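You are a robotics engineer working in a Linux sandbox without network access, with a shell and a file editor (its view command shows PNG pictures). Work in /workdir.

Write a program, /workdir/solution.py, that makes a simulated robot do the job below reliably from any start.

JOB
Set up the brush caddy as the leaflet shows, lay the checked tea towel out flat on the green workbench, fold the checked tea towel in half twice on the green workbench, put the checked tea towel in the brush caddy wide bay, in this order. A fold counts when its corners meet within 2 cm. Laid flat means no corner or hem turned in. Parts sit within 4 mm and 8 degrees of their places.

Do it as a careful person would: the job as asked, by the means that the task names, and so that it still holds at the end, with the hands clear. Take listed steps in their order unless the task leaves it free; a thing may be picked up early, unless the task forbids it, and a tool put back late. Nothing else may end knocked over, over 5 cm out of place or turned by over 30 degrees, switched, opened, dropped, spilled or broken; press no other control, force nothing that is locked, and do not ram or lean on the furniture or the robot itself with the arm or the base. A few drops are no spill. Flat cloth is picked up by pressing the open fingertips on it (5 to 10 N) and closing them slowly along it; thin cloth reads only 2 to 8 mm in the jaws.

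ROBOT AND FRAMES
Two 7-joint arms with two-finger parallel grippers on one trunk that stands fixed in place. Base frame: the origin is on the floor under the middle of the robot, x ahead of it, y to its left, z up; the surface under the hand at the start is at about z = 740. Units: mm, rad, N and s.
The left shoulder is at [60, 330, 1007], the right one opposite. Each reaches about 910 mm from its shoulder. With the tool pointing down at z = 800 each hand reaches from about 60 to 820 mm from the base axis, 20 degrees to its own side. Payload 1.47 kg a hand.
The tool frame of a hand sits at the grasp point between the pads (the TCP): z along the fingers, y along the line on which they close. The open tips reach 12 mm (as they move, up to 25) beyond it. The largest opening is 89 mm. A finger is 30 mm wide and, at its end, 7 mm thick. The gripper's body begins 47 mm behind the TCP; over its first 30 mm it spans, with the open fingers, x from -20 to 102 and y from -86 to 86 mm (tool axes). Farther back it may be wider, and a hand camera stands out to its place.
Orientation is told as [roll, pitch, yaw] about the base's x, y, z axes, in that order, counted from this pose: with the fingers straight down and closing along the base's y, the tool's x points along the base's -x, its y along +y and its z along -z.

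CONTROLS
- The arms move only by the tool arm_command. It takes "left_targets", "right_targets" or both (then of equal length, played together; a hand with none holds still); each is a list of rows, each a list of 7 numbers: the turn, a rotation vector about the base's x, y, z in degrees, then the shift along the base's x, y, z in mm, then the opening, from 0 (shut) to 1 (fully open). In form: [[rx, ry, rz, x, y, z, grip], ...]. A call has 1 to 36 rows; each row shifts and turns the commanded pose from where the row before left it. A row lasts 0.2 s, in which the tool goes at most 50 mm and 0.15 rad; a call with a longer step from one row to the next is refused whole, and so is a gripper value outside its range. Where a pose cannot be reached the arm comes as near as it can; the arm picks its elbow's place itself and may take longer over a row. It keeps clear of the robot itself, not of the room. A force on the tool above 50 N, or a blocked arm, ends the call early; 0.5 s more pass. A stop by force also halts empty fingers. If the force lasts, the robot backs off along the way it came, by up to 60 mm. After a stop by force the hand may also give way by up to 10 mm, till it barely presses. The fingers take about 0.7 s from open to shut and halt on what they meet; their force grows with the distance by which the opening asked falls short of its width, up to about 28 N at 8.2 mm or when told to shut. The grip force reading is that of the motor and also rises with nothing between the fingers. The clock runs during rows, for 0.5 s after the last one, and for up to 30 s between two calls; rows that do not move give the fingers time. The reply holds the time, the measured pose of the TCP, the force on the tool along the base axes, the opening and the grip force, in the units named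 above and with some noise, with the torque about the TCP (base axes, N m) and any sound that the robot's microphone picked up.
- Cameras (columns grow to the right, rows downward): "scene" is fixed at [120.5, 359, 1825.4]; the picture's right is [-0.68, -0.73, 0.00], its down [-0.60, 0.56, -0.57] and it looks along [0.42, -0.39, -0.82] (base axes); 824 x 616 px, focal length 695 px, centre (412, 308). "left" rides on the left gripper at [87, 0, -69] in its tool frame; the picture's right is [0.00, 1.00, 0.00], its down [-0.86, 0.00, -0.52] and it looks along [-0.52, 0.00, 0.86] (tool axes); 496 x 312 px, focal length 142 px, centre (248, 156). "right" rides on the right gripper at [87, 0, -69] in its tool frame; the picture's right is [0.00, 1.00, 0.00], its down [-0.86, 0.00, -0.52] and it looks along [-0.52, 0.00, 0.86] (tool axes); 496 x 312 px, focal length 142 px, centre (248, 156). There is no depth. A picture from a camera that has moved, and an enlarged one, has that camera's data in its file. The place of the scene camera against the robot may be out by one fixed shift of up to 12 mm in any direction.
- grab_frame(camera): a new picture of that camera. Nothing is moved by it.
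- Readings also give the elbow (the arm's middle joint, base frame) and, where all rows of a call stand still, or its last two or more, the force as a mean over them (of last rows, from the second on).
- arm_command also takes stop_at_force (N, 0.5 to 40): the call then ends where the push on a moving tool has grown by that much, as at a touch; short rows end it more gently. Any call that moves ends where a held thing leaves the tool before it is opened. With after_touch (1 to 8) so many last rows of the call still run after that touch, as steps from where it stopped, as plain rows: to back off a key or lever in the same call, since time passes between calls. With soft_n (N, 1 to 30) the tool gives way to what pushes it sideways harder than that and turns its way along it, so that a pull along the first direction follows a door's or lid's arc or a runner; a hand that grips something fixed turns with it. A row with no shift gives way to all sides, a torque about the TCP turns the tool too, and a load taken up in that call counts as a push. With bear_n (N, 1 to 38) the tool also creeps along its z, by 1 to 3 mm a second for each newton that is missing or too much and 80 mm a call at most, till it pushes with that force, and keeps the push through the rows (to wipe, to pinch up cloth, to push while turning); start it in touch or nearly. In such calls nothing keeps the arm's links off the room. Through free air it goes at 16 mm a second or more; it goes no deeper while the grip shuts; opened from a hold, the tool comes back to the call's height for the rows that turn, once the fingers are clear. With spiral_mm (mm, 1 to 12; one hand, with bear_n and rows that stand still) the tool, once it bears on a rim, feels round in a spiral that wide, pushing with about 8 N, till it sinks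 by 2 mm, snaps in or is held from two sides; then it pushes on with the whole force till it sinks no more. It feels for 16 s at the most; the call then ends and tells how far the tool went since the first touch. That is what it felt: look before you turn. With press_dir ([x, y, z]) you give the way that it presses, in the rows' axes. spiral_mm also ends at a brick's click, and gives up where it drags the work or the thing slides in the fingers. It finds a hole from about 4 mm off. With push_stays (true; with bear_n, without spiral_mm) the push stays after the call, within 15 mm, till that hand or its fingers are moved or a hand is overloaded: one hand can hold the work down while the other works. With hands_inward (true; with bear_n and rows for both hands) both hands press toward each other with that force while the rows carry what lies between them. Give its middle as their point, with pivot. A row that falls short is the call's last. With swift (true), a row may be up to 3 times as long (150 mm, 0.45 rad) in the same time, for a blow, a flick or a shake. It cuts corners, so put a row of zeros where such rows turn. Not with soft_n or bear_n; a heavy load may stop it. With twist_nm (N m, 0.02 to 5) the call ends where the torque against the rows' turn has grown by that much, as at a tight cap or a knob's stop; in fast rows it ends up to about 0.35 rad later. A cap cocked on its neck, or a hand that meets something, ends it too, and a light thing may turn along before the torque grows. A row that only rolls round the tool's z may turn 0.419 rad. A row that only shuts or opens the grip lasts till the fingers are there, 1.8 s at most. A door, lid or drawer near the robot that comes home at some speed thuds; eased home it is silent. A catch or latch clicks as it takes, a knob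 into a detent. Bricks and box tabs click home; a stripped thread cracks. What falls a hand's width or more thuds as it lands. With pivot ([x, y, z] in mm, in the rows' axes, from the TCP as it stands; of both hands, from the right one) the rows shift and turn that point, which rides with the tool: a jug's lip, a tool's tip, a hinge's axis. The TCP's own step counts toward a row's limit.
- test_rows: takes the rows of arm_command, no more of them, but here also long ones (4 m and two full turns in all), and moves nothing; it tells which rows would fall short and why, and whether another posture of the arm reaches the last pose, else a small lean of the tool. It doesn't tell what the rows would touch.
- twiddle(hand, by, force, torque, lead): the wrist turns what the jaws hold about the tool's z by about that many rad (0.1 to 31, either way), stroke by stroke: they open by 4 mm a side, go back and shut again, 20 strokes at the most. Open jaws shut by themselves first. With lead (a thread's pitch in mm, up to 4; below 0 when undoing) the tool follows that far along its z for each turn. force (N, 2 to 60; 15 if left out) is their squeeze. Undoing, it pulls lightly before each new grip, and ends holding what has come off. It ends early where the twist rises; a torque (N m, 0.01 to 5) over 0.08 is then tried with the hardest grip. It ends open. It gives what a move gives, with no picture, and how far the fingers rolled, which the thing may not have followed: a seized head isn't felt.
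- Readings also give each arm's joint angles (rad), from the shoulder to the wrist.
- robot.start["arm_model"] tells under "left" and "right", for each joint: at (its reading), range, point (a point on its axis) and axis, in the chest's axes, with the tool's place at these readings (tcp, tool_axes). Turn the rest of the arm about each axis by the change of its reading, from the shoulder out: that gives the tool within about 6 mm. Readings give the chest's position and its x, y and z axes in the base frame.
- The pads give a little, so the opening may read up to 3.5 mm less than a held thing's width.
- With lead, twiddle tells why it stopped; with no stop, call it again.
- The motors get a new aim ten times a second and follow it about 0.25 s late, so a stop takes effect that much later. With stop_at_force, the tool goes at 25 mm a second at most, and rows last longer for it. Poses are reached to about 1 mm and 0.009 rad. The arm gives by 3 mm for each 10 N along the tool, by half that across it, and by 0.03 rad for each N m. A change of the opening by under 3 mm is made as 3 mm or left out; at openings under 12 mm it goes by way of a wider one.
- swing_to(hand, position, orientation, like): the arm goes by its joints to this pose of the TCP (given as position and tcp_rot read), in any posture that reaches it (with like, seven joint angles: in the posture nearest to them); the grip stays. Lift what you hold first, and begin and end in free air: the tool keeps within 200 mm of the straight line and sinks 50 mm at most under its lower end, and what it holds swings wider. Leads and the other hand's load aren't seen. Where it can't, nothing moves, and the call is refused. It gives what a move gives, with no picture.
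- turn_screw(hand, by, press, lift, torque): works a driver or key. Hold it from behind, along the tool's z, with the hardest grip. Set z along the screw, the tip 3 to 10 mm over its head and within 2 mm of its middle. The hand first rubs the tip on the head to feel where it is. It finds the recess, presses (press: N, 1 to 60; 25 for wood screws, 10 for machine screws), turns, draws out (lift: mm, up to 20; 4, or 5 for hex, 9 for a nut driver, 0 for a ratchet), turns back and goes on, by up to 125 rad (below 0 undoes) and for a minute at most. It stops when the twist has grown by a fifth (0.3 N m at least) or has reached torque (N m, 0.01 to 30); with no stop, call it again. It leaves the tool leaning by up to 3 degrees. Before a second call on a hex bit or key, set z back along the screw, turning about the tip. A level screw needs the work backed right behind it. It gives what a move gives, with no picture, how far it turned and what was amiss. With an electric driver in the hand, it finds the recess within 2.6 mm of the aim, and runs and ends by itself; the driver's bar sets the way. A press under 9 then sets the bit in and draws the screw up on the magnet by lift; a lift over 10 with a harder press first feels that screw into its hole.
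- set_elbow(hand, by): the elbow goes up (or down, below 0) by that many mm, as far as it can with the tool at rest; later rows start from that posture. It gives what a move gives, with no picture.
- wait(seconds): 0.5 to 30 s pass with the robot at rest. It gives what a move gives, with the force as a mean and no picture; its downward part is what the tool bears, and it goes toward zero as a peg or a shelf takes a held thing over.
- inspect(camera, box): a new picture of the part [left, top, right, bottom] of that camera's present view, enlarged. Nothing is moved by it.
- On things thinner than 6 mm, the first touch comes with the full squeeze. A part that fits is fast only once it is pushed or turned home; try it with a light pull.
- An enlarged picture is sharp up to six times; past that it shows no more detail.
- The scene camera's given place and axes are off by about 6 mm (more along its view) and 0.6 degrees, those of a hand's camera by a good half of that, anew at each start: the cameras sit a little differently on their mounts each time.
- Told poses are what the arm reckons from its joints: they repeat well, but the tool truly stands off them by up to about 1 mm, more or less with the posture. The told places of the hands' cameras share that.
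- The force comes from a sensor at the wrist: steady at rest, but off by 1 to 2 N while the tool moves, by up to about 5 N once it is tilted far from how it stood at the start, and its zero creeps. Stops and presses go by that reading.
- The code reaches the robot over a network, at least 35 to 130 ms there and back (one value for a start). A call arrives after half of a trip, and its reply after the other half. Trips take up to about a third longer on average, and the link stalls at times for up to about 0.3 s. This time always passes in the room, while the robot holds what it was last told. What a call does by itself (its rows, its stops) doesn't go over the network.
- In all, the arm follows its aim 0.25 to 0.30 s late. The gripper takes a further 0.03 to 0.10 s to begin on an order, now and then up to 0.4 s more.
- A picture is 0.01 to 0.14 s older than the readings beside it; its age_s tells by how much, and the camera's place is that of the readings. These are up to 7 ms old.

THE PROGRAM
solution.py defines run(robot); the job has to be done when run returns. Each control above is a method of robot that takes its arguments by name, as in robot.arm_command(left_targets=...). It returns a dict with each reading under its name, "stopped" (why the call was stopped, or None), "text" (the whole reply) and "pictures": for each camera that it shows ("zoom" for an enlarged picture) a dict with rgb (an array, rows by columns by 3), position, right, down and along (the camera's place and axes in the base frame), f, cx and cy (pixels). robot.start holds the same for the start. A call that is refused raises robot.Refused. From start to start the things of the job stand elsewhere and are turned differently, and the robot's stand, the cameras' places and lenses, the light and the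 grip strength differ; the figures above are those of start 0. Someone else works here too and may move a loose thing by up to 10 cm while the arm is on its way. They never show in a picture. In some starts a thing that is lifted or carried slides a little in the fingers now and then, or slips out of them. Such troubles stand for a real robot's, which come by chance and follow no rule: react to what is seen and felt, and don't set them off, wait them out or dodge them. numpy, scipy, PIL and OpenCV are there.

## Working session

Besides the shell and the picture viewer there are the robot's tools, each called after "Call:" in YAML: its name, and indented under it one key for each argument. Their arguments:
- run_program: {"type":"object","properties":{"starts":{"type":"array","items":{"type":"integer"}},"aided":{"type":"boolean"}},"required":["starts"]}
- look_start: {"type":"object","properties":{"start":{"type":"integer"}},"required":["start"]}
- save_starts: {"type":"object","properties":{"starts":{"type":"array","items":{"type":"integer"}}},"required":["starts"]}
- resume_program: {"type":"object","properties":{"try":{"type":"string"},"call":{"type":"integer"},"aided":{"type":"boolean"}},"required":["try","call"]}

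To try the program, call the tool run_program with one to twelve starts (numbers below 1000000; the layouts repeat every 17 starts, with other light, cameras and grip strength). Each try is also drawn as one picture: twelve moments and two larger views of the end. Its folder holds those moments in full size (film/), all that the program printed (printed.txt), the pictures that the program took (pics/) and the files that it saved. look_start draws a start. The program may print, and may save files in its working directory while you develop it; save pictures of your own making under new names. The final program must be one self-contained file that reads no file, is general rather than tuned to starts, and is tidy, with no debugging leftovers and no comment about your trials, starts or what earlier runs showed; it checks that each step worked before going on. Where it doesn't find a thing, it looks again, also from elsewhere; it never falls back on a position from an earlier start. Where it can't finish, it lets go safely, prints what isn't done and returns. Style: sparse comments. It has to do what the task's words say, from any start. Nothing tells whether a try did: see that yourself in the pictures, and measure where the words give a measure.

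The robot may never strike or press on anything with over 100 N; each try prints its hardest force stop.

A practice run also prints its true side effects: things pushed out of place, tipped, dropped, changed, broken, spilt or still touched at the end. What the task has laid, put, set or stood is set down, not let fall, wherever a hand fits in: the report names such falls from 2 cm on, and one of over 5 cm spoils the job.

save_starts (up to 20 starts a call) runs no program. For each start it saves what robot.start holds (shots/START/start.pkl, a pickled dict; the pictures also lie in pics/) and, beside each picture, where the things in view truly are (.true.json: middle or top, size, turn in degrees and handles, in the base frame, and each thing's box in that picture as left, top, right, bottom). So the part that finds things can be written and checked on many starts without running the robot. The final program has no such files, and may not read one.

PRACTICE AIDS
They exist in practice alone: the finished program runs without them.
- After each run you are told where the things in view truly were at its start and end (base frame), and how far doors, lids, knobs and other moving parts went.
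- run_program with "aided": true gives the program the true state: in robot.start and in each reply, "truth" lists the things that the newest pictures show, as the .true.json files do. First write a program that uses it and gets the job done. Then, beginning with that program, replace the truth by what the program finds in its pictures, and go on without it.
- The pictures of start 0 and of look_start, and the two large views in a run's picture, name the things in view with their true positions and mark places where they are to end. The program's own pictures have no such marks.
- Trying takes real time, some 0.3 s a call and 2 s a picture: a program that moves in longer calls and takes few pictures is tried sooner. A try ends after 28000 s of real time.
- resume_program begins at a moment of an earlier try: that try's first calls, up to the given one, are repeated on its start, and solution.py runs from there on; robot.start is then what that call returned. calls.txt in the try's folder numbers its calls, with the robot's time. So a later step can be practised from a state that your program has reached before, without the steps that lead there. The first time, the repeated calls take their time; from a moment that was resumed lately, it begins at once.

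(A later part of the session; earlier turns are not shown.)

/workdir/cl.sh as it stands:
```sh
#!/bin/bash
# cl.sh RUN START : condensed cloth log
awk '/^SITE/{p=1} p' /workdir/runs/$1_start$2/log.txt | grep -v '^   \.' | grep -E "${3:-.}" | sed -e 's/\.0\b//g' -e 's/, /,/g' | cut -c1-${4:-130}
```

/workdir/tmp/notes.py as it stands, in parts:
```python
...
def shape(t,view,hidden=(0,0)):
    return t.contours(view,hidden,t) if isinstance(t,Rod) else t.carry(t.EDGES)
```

View /workdir/tmp/m.png

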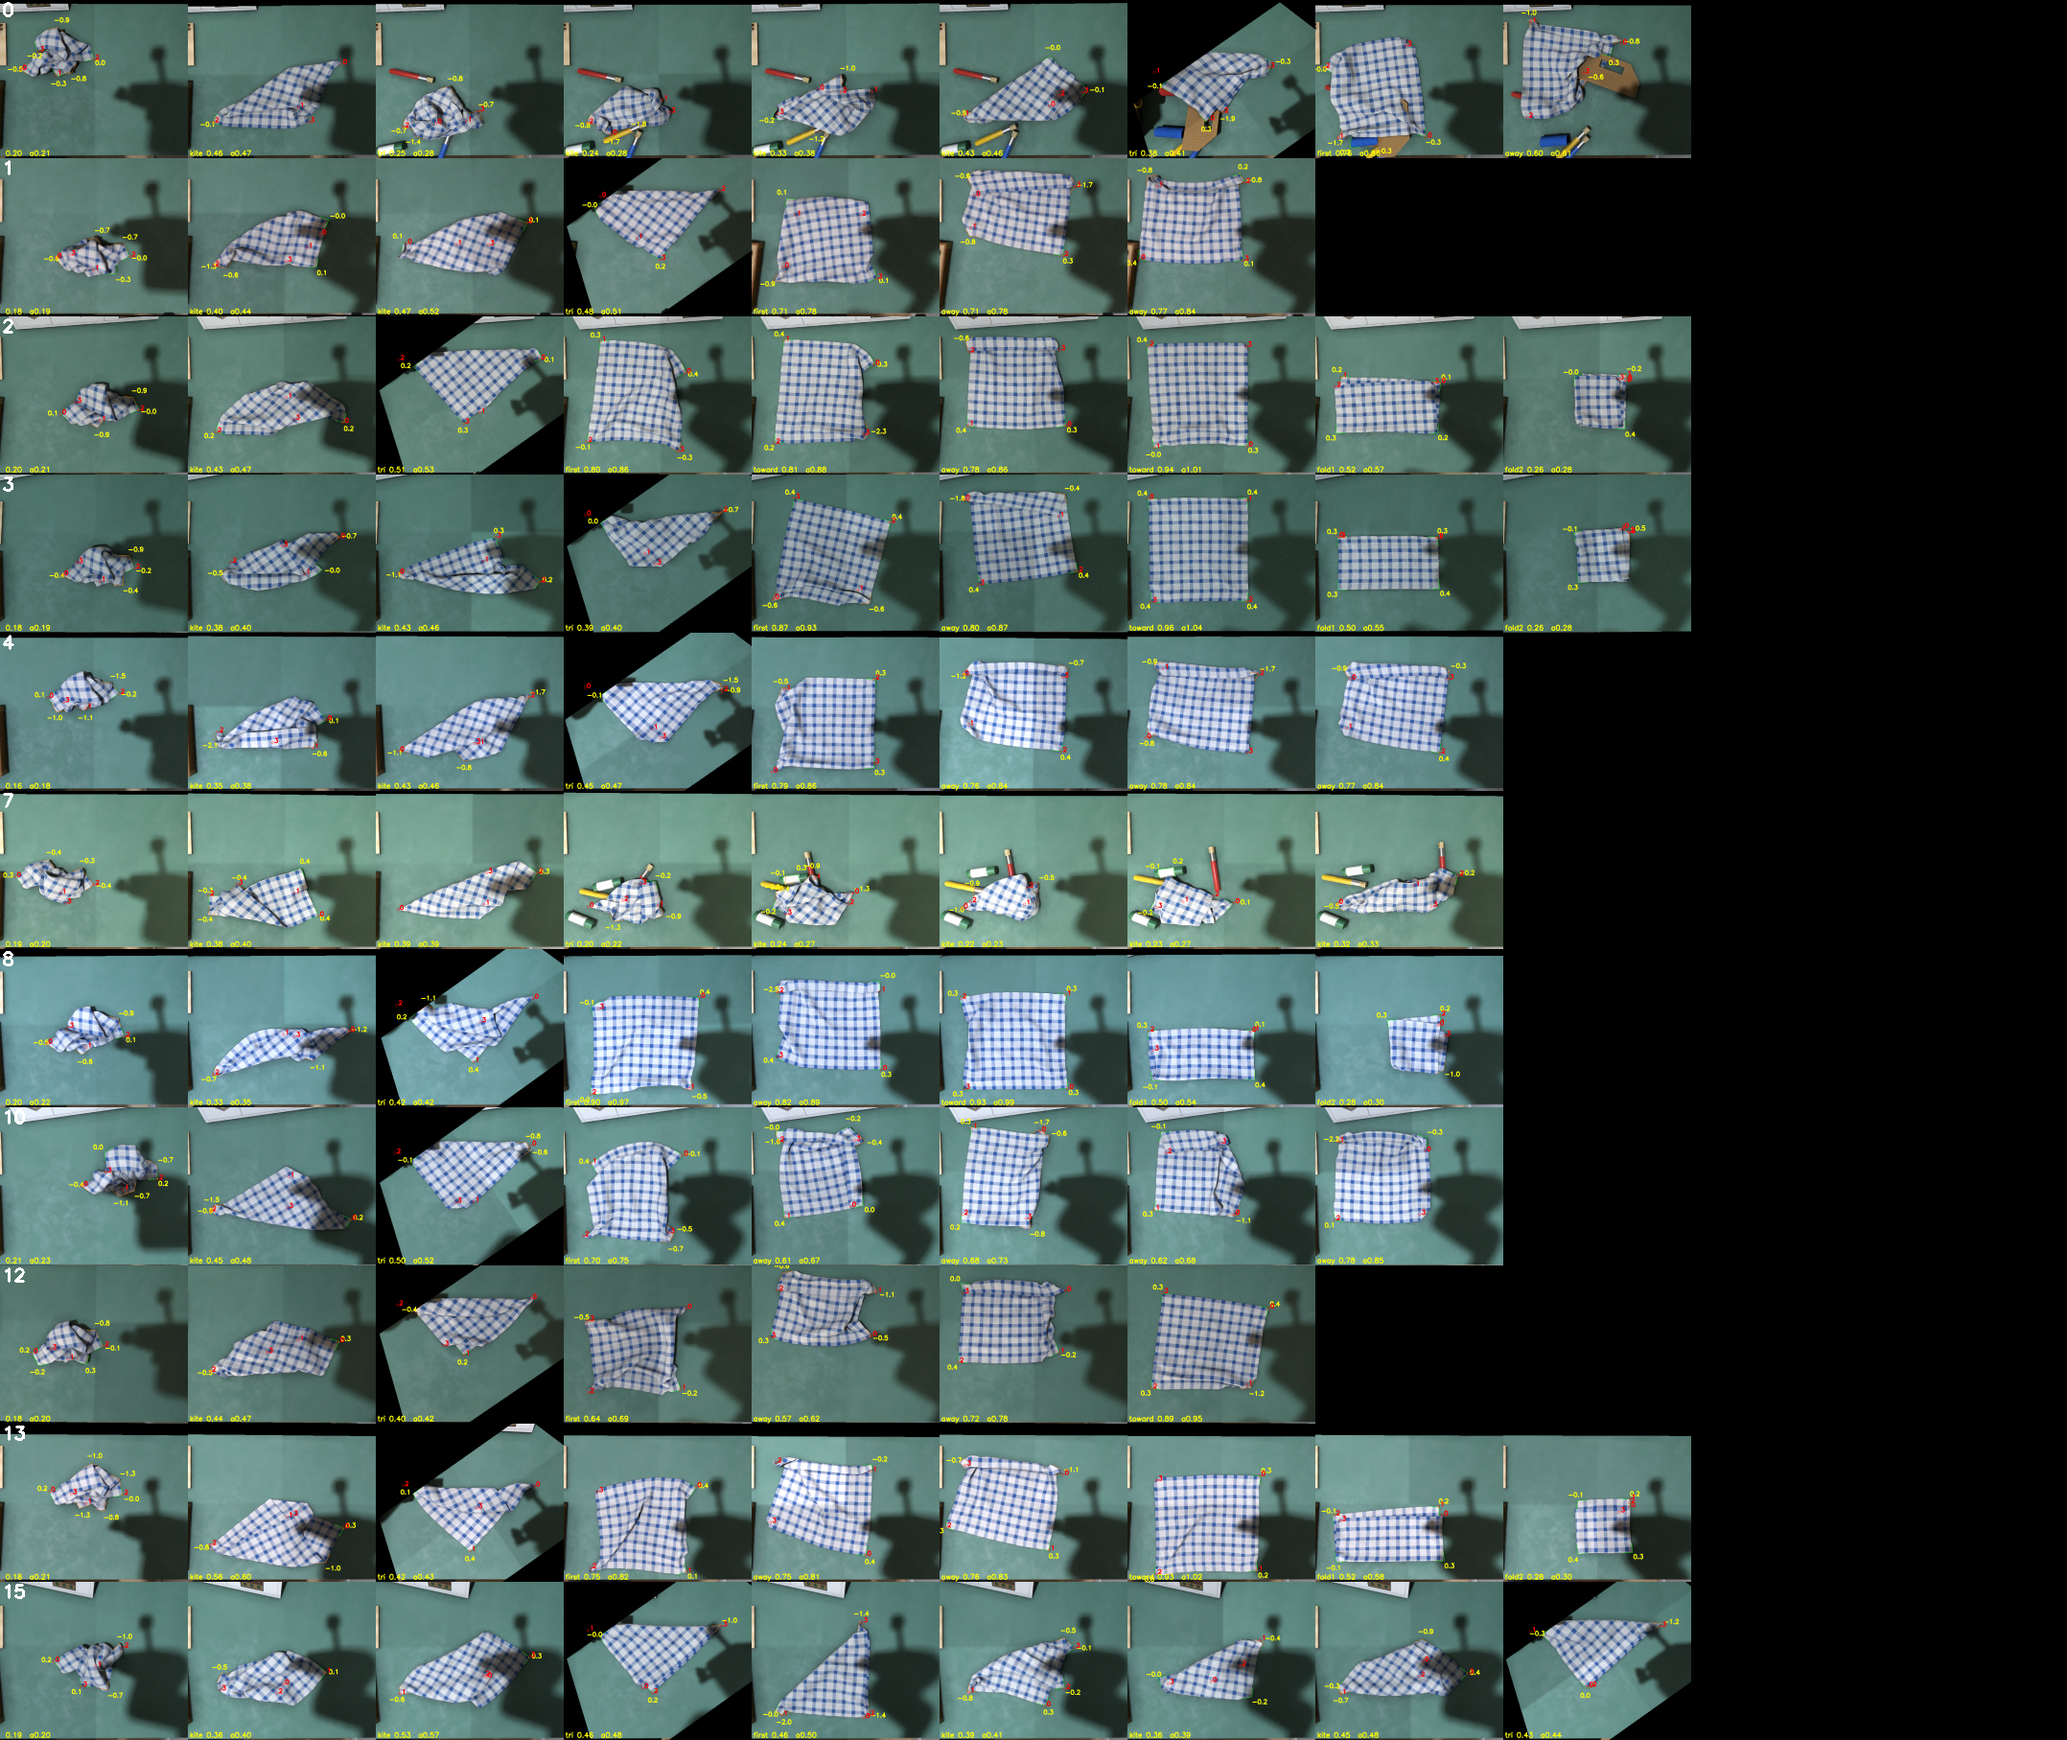

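```bash
cd /workdir; show(){ awk -v a=$2 -v b=$3 '$1=="."{t=$2} t>=a&&t<=b' runs/048_start$1/log.txt | sed -e 's/stops so far[^|]*//' -e 's/, /,/g' | cut -c1-230; }; show 0 452 485; echo; show 7 474 505 | head -12; echo; grep -n "50 N" runs/048_start1/log.txt | head -2 | cut -c1-330
```

```text
   . 455.1 rt764 r 16 [519.0,-611.4,865.4] y-69 l0 j3 -0.6 F [1.0,0.0,0.9] g 36.0 0.1  
   . 456.9 rt766 r 0 [518.5,-611.2,866.2] y-69 l0 j3 0.2 F [0.0,0.1,0.6] g 36.0 0.1 {'swing': [-0.714,0.339,0.178,1.913,-0.072,0.894,-2.433]} 
   . 458.1 rt767 r 2 [517.7,-612.1,777.7] y-69 l0 j3 0.2 F [0.3,0.3,0.3] g 36.0 0.0  
   . 459.5 rt770 r 1 [517.8,-611.8,765.8] y-69 l0 j3 0.1 F [0.2,0.2,1.6] g 36.5 0.4 {'stop_at_force': 2.5} stopped in row 1 (right hand): the force on the tool changed by as much as was asked; the commanded pose now lies on the ro
   . 462.1 rt778 r 8 [518.4,-612.9,765.9] y-69 l0 j3 0.1 F [-1.1,1.0,6.5] g 3.1 27.9 {'bear_n': 5.0,'press_dir': [0,0,-1]} 
PINCH right [518.2,-611.7] -69.27 0.0 3.1 27.9 765.9
   . 462.9 rt781 r 1 [517.8,-612.2,775.1] y-69 l0 j3 0.2 F [0.1,0.3,0.4] g 3.1 27.8  
   . 467.5 rt798 l 17 [355.2,-276.2,868.4] y110 l0 j3 0.2 F [-0.6,-1.3,3.1] g 39.1 0.6  
   . 468.8 rt803 l 3 [357.1,-275.0,815.4] y109 l0 j3 0.2 F [-1.1,0.9,2.9] g 38.4 0.2  the left forearm leant on something,up to 16 N | | stopped in row 3 (left hand): the arm was blocked (hand on something outside); the commanded 
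   . 469.9 rt807 l 1 [358.5,-277.6,816.8] y109 l1 j3 0.2 F [-0.8,-0.2,2.4] g 37.9 0.1 {'stop_at_force': 2.5} the left forearm leant on something,up to 21 N | | stopped in row 1 (left hand): the force on the tool changed by as much
   . 474.8 rt827 l 8 [360.2,-280.5,817.3] y109 l1 j3 0.2 F [-0.1,-0.2,0.1] g 0.0 19.8 {'bear_n': 5.0,'press_dir': [0,0,-1]} the left forearm leant on something,up to 16 N | 
PINCH left [357.3,-274.7] 109.6 0.0 0.0 19.8 817.3
   . 475.6 rt830 l 1 [359.7,-276.6,820.2] y109 l1 j3 0.2 F [0.1,0.1,-0.4] g 0.0 20.3  the left forearm leant on something,up to 16 N | 
   . 477.0 rt836 l 2 [359.4,-276.2,821.2] y109 l1 j3 0.2 F [-0.5,-0.5,0.6] g 46.3 0.0  
   . 478.0 rt839 l 1 [366.1,-292.2,825.2] y109 l4 j3 0.2 F [0.4,0.0,0.1] g 46.3 0.2  the left forearm leant on something,up to 51 N | hardest press of base,trunk or arm so far: 49 N | | stopped in row 1 (left hand): the arm was bl
TROUBLE the towel is out of reach
   . 479.2 rt844 l 2 [366.8,-291.3,825.2] y110 l4 j3 0.2 F [0.1,0.2,-0.2] g 36.5 0.1  the left forearm leant on something,up to 5 N | hardest press of base,trunk or arm so far: 49 N | 
   . 480.2 rt848 l 2 [366.4,-291.1,889.0] y110 l4 j3 0.2 F [0.4,0.1,-0.1] g 36.5 0.1  the left forearm leant on something,up to 5 N | hardest press of base,trunk or arm so far: 49 N | 
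   . 481.6 rt855 l 3 [366.7,-261.6,989.8] y110 l0 j3 0.2 F [0.3,0.3,-2.6] g 36.5 0.1  heard: thud | hardest press of base,trunk or arm so far: 49 N | 
   . 483.7 rt863 l 7 [398.9,41.2,1058.4] y110 l0 j3 0.1 F [-0.1,0.4,-3.2] g 36.5 0.0  hardest press of base,trunk or arm so far: 49 N | 

   . 475.6 rt829 r 14 [466.3,-636.2,866.3] y-83 l0 j3 -0.3 F [0.4,-0.6,-0.3] g 36.0 0.0  
   . 476.8 rt830 r 0 [465.8,-636.4,865.8] y-83 l0 j3 0.2 F [0.0,-0.8,-0.1] g 36.0 0.1 {'swing': [-0.792,0.251,0.154,2.037,-0.052,0.857,-2.311]} 
   . 477.9 rt832 r 2 [465.6,-636.8,779.2] y-83 l0 j3 0.1 F [0.5,-0.6,0.0] g 36.5 0.1  
   . 479.3 rt835 r 1 [465.4,-636.7,766.2] y-83 l0 j3 0.1 F [0.5,-0.5,0.9] g 36.5 0.1 {'stop_at_force': 2.5} stopped in row 1 (right hand): the force on the tool changed by as much as was asked; the commanded pose now lies on the r
   . 482.6 rt844 r 8 [466.6,-637.1,766.3] y-83 l0 j3 0.1 F [-0.1,-0.2,4.8] g 2.5 17.4 {'bear_n': 5.0,'press_dir': [0,0,-1]} 
PINCH right [465.6,-636.6] -82.38 0.0 2.5 17.4 766.3
   . 483.4 rt846 r 1 [464.8,-636.3,774.9] y-83 l0 j3 0.1 F [0.1,-0.7,0.1] g 2.5 17.9  
   . 487.5 rt859 l 17 [361.3,-276.9,870.0] y99 l0 j3 0.3 F [0.9,-2.2,4.4] g 44.5 10.6  
   . 488.3 rt863 l 1 [362.5,-277.3,869.5] y98 l1 j3 0.3 F [-0.5,-4.4,7.8] g 44.5 11.4  
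   . 489.6 rt867 l 3 [366.2,-271.9,816.5] y99 l1 j3 0.3 F [1.0,-1.1,2.9] g 38.5 0.6  the left forearm leant on something,up to 16 N | | stopped in row 3 (left hand): the arm was blocked (forearm on something outside); the commande
   . 491.4 rt874 l 1 [372.9,-284.4,819.9] y98 l3 j3 0.3 F [0.7,-0.3,-0.3] g 36.0 0.0 {'stop_at_force': 2.5} the left forearm leant on something,up to 58 N | hardest press of base,trunk or arm so far: 58 N | | stopped in row 1 (lef
   . 494.5 rt886 l 8 [378.1,-291.8,821.7] y98 l5 j3 0.3 F [0.5,-0.2,0.0] g 0.0 18.5 {'bear_n': 5.0,'press_dir': [0,0,-1]} the left forearm leant on something,up to 40 N | hardest press of base,trunk or arm so far: 58 N | 

582:   . 811.0 rt1490 l 1 [382.2, -232.1, 793.2] y127 l1 j3 0.4 F [-1.0, 0.3, 1.0] g 45.6 0.0  stops so far: 1, the hardest at 50 N | stopped in row 1 (left hand): the force on the tool passed its limit at 50 N (the readings are from after the stop); the commanded pose is now the measured one
583:   . 812.0 rt1494 l 1 [382.2, -231.8, 793.2] y127 l1 j3 0.4 F [-0.8, 1.1, 0.5] g 45.6 0.7 {'stop_at_force': 2.5} stops so far: 1, the hardest at 50 N | stopped in row 1 (left hand): the force on the tool changed by as much as was asked; the commanded pose now lies on the row's line, as far along as the tool got
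```

```bash
cd /workdir; ls runs/048_start7/film runs/048_start0/film; python3 - <<'E'
import cv2,glob,numpy as np
a=sorted(glob.glob('runs/048_start7/film/*.png')); b=sorted(glob.glob('runs/048_start0/film/*.png'))
ims=[cv2.imread(f) for f in a[7:10]+b[7:10]]
print(ims[0].shape)
cv2.imwrite('tmp/m.png',np.vstack([np.hstack(ims[:3]),np.hstack(ims[3:])]))
E
```

```text
runs/048_start0/film:
00_0s.png
01_25s.png
02_77s.png
03_101s.png
04_142s.png
05_180s.png
06_252s.png
07_314s.png
08_437s.png
09_546s.png
10_721s.png
11_762s.png

runs/048_start7/film:
00_0s.png
01_26s.png
02_79s.png
03_102s.png
04_129s.png
05_181s.png
06_225s.png
07_314s.png
08_390s.png
09_487s.png
10_678s.png
11_722s.png
(400, 640, 3)
```

View /workdir/tmp/m.png

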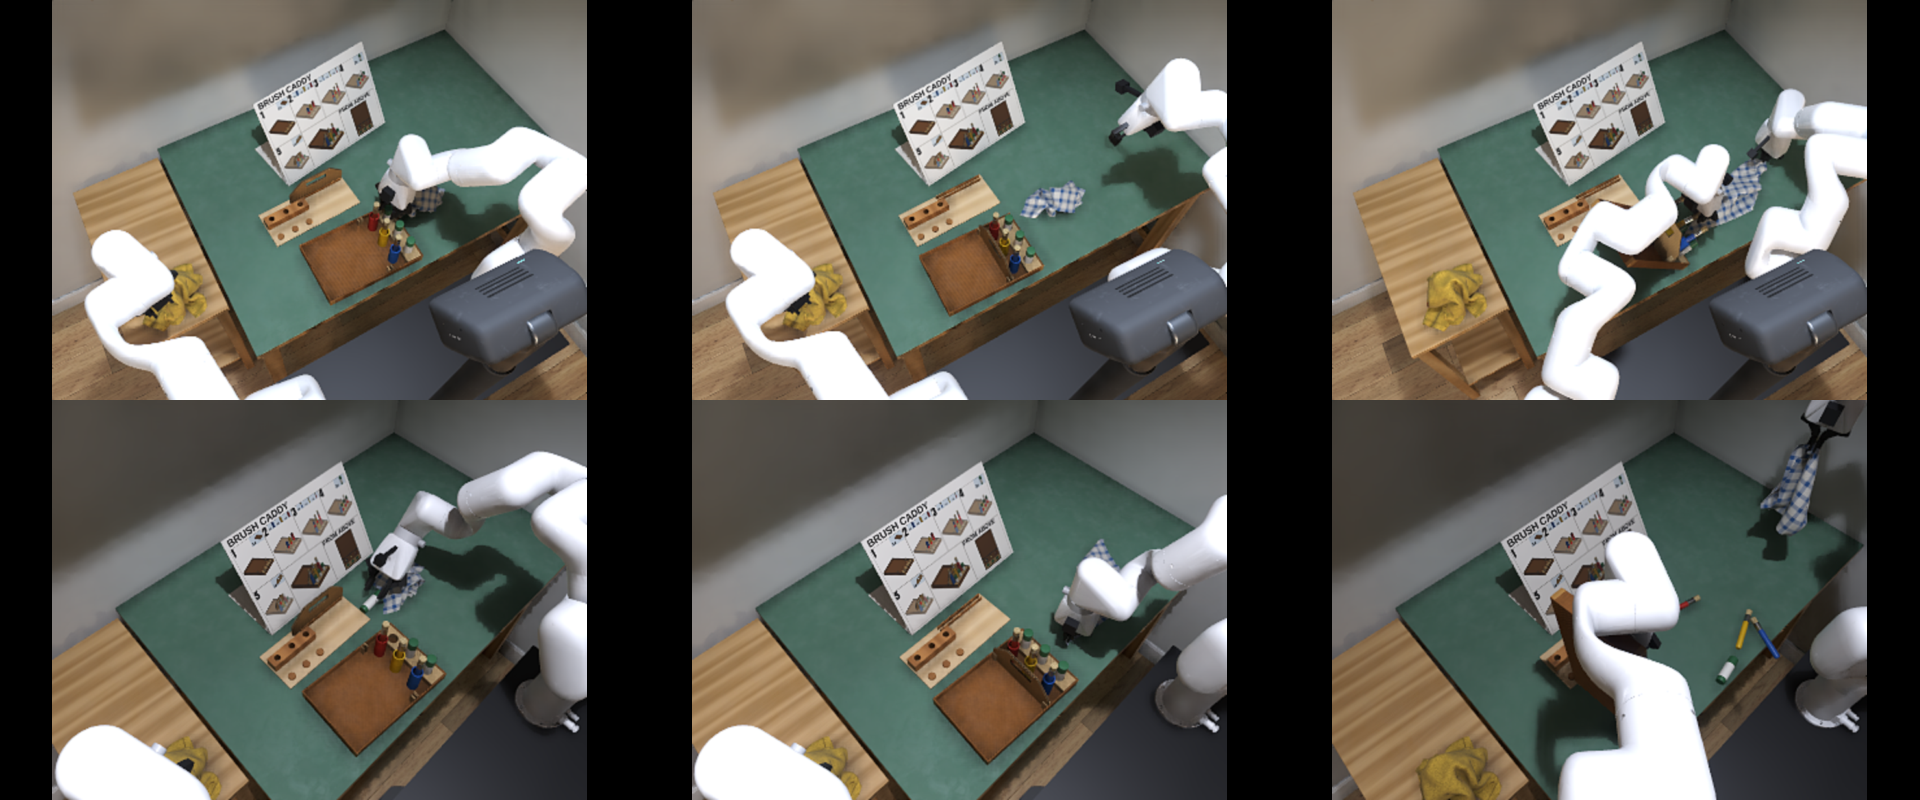

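```bash
cd /workdir; cat > seq.py <<'E'
import sys,glob,cv2,numpy as np
"""seq.py run 'start:from-to ...' size"""
rows=[]; S=int(sys.argv[3]) if len(sys.argv)>3 else 330
for spec in sys.argv[2].split():
    s,r=spec.split(':'); a,b=map(int,r.split('-')); ims=[]
    for k in range(a,b+1):
        im=cv2.imread(f'runs/{sys.argv[1]}_start{s}/top{k:02d}.png')
        if im is None: continue
        im=im[-450:,:450]; c=np.zeros((450,450,3),np.uint8); c[-im.shape[0]:,:im.shape[1]]=im; ims.append(cv2.resize(c,(S,S),interpolation=cv2.INTER_AREA))
    if not ims: continue
    cv2.putText(ims[0],s+':'+str(a),(2,16),0,.6,(255,255,255),2); rows.append(ims)
N=max(map(len,rows))
cv2.imwrite('tmp/m.png',np.vstack([np.hstack(r+[r[0]*0]*(N-len(r))) for r in rows]))
E
python3 seq.py 048 "4:5-8 10:4-8 1:5-7 13:4-7" 390; ./cl.sh 048 4 "MARK|PINCH|SPAN|AIR|TOWEL|ROOM" | tail -36
```

```text
AIR [414.6,-264,1084.7] [414.8,-502.4,1085.2] 3.2 2
TOWEL [[412,-252,1058],[380,-285,869],[410,-502,794],[418,-527,1032]] 0.13 1090 [195,232,239,276]
ROOM 340
TOWEL [[299,-240,745],[544,-279,760],[575,-544,751],[325,-543,741]] 0.79 764 [249,267,250,304]
MARK away 520
PINCH right [327,-527.5] -132.99 0 1.6 28.2 767
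PINCH left [314.5,-259.5] 133.97 0 2.8 28.2 765.7
SPAN 279.8
AIR [413.4,-264.7,1084.4] [415.1,-544.5,1086] 2.8 1.6
TOWEL [[409,-251,1060],[437,-255,877],[385,-524,811],[411,-562,1036]] 0.14 1091 [185,282,230,312]
ROOM 300
TOWEL [[587,-250,750],[438,-265,741],[359,-542,741],[580,-547,748]] 0.76 768 [150,288,221,297]
MARK away 568.5
PINCH right [379.1,-528.7] -145.08 0 2.4 27.8 766.3
PINCH left [441.7,-271.7] 124.58 0 0 22.8 766.5
PINCH left [441.7,-271.7] 124.58 0 9.2 25.3 766.3
SPAN 280.2
AIR [414.5,-262.9,1085.3] [414.6,-543.3,1085.6] 2.8 2.4
TOWEL [[477,-252,833],[420,-281,1053],[403,-568,1064],[434,-547,812]] 0.14 1073 [229,288,255,299]
ROOM 300
TOWEL [[400,-233,741],[606,-286,747],[588,-570,751],[356,-536,741]] 0.78 765 [213,285,235,306]
MARK away 626.6
PINCH right [376.5,-521.4] -139.34 0 2 27.6 766.2
PINCH left [417.3,-254.8] 135.91 0 2 27.8 765.8
SPAN 295.1
AIR [413.8,-264.1,1085.3] [414.9,-558.7,1085.3] 2 2
TOWEL [[415,-280,1030],[431,-272,884],[441,-537,802],[398,-587,1065]] 0.13 1079 [147,278,271,309]
ROOM 300
TOWEL [[575,-284,752],[429,-273,743],[355,-550,741],[575,-575,744]] 0.77 759 [147,287,221,291]
MARK away 674.2
PINCH right [374.1,-535.4] -143.34 0 2.8 27.6 766.1
PINCH left [426.3,-280.8] 139.25 0 6.4 5 766.9
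SPAN 263.2
AIR [414.7,-263,1084.5] [414.6,-526.2,1085.6] 2 2.8
TOWEL [[406,-254,842],[419,-285,1040],[403,-549,1061],[445,-522,812]] 0.15 1077 [201,265,254,272]
ROOM 300
```

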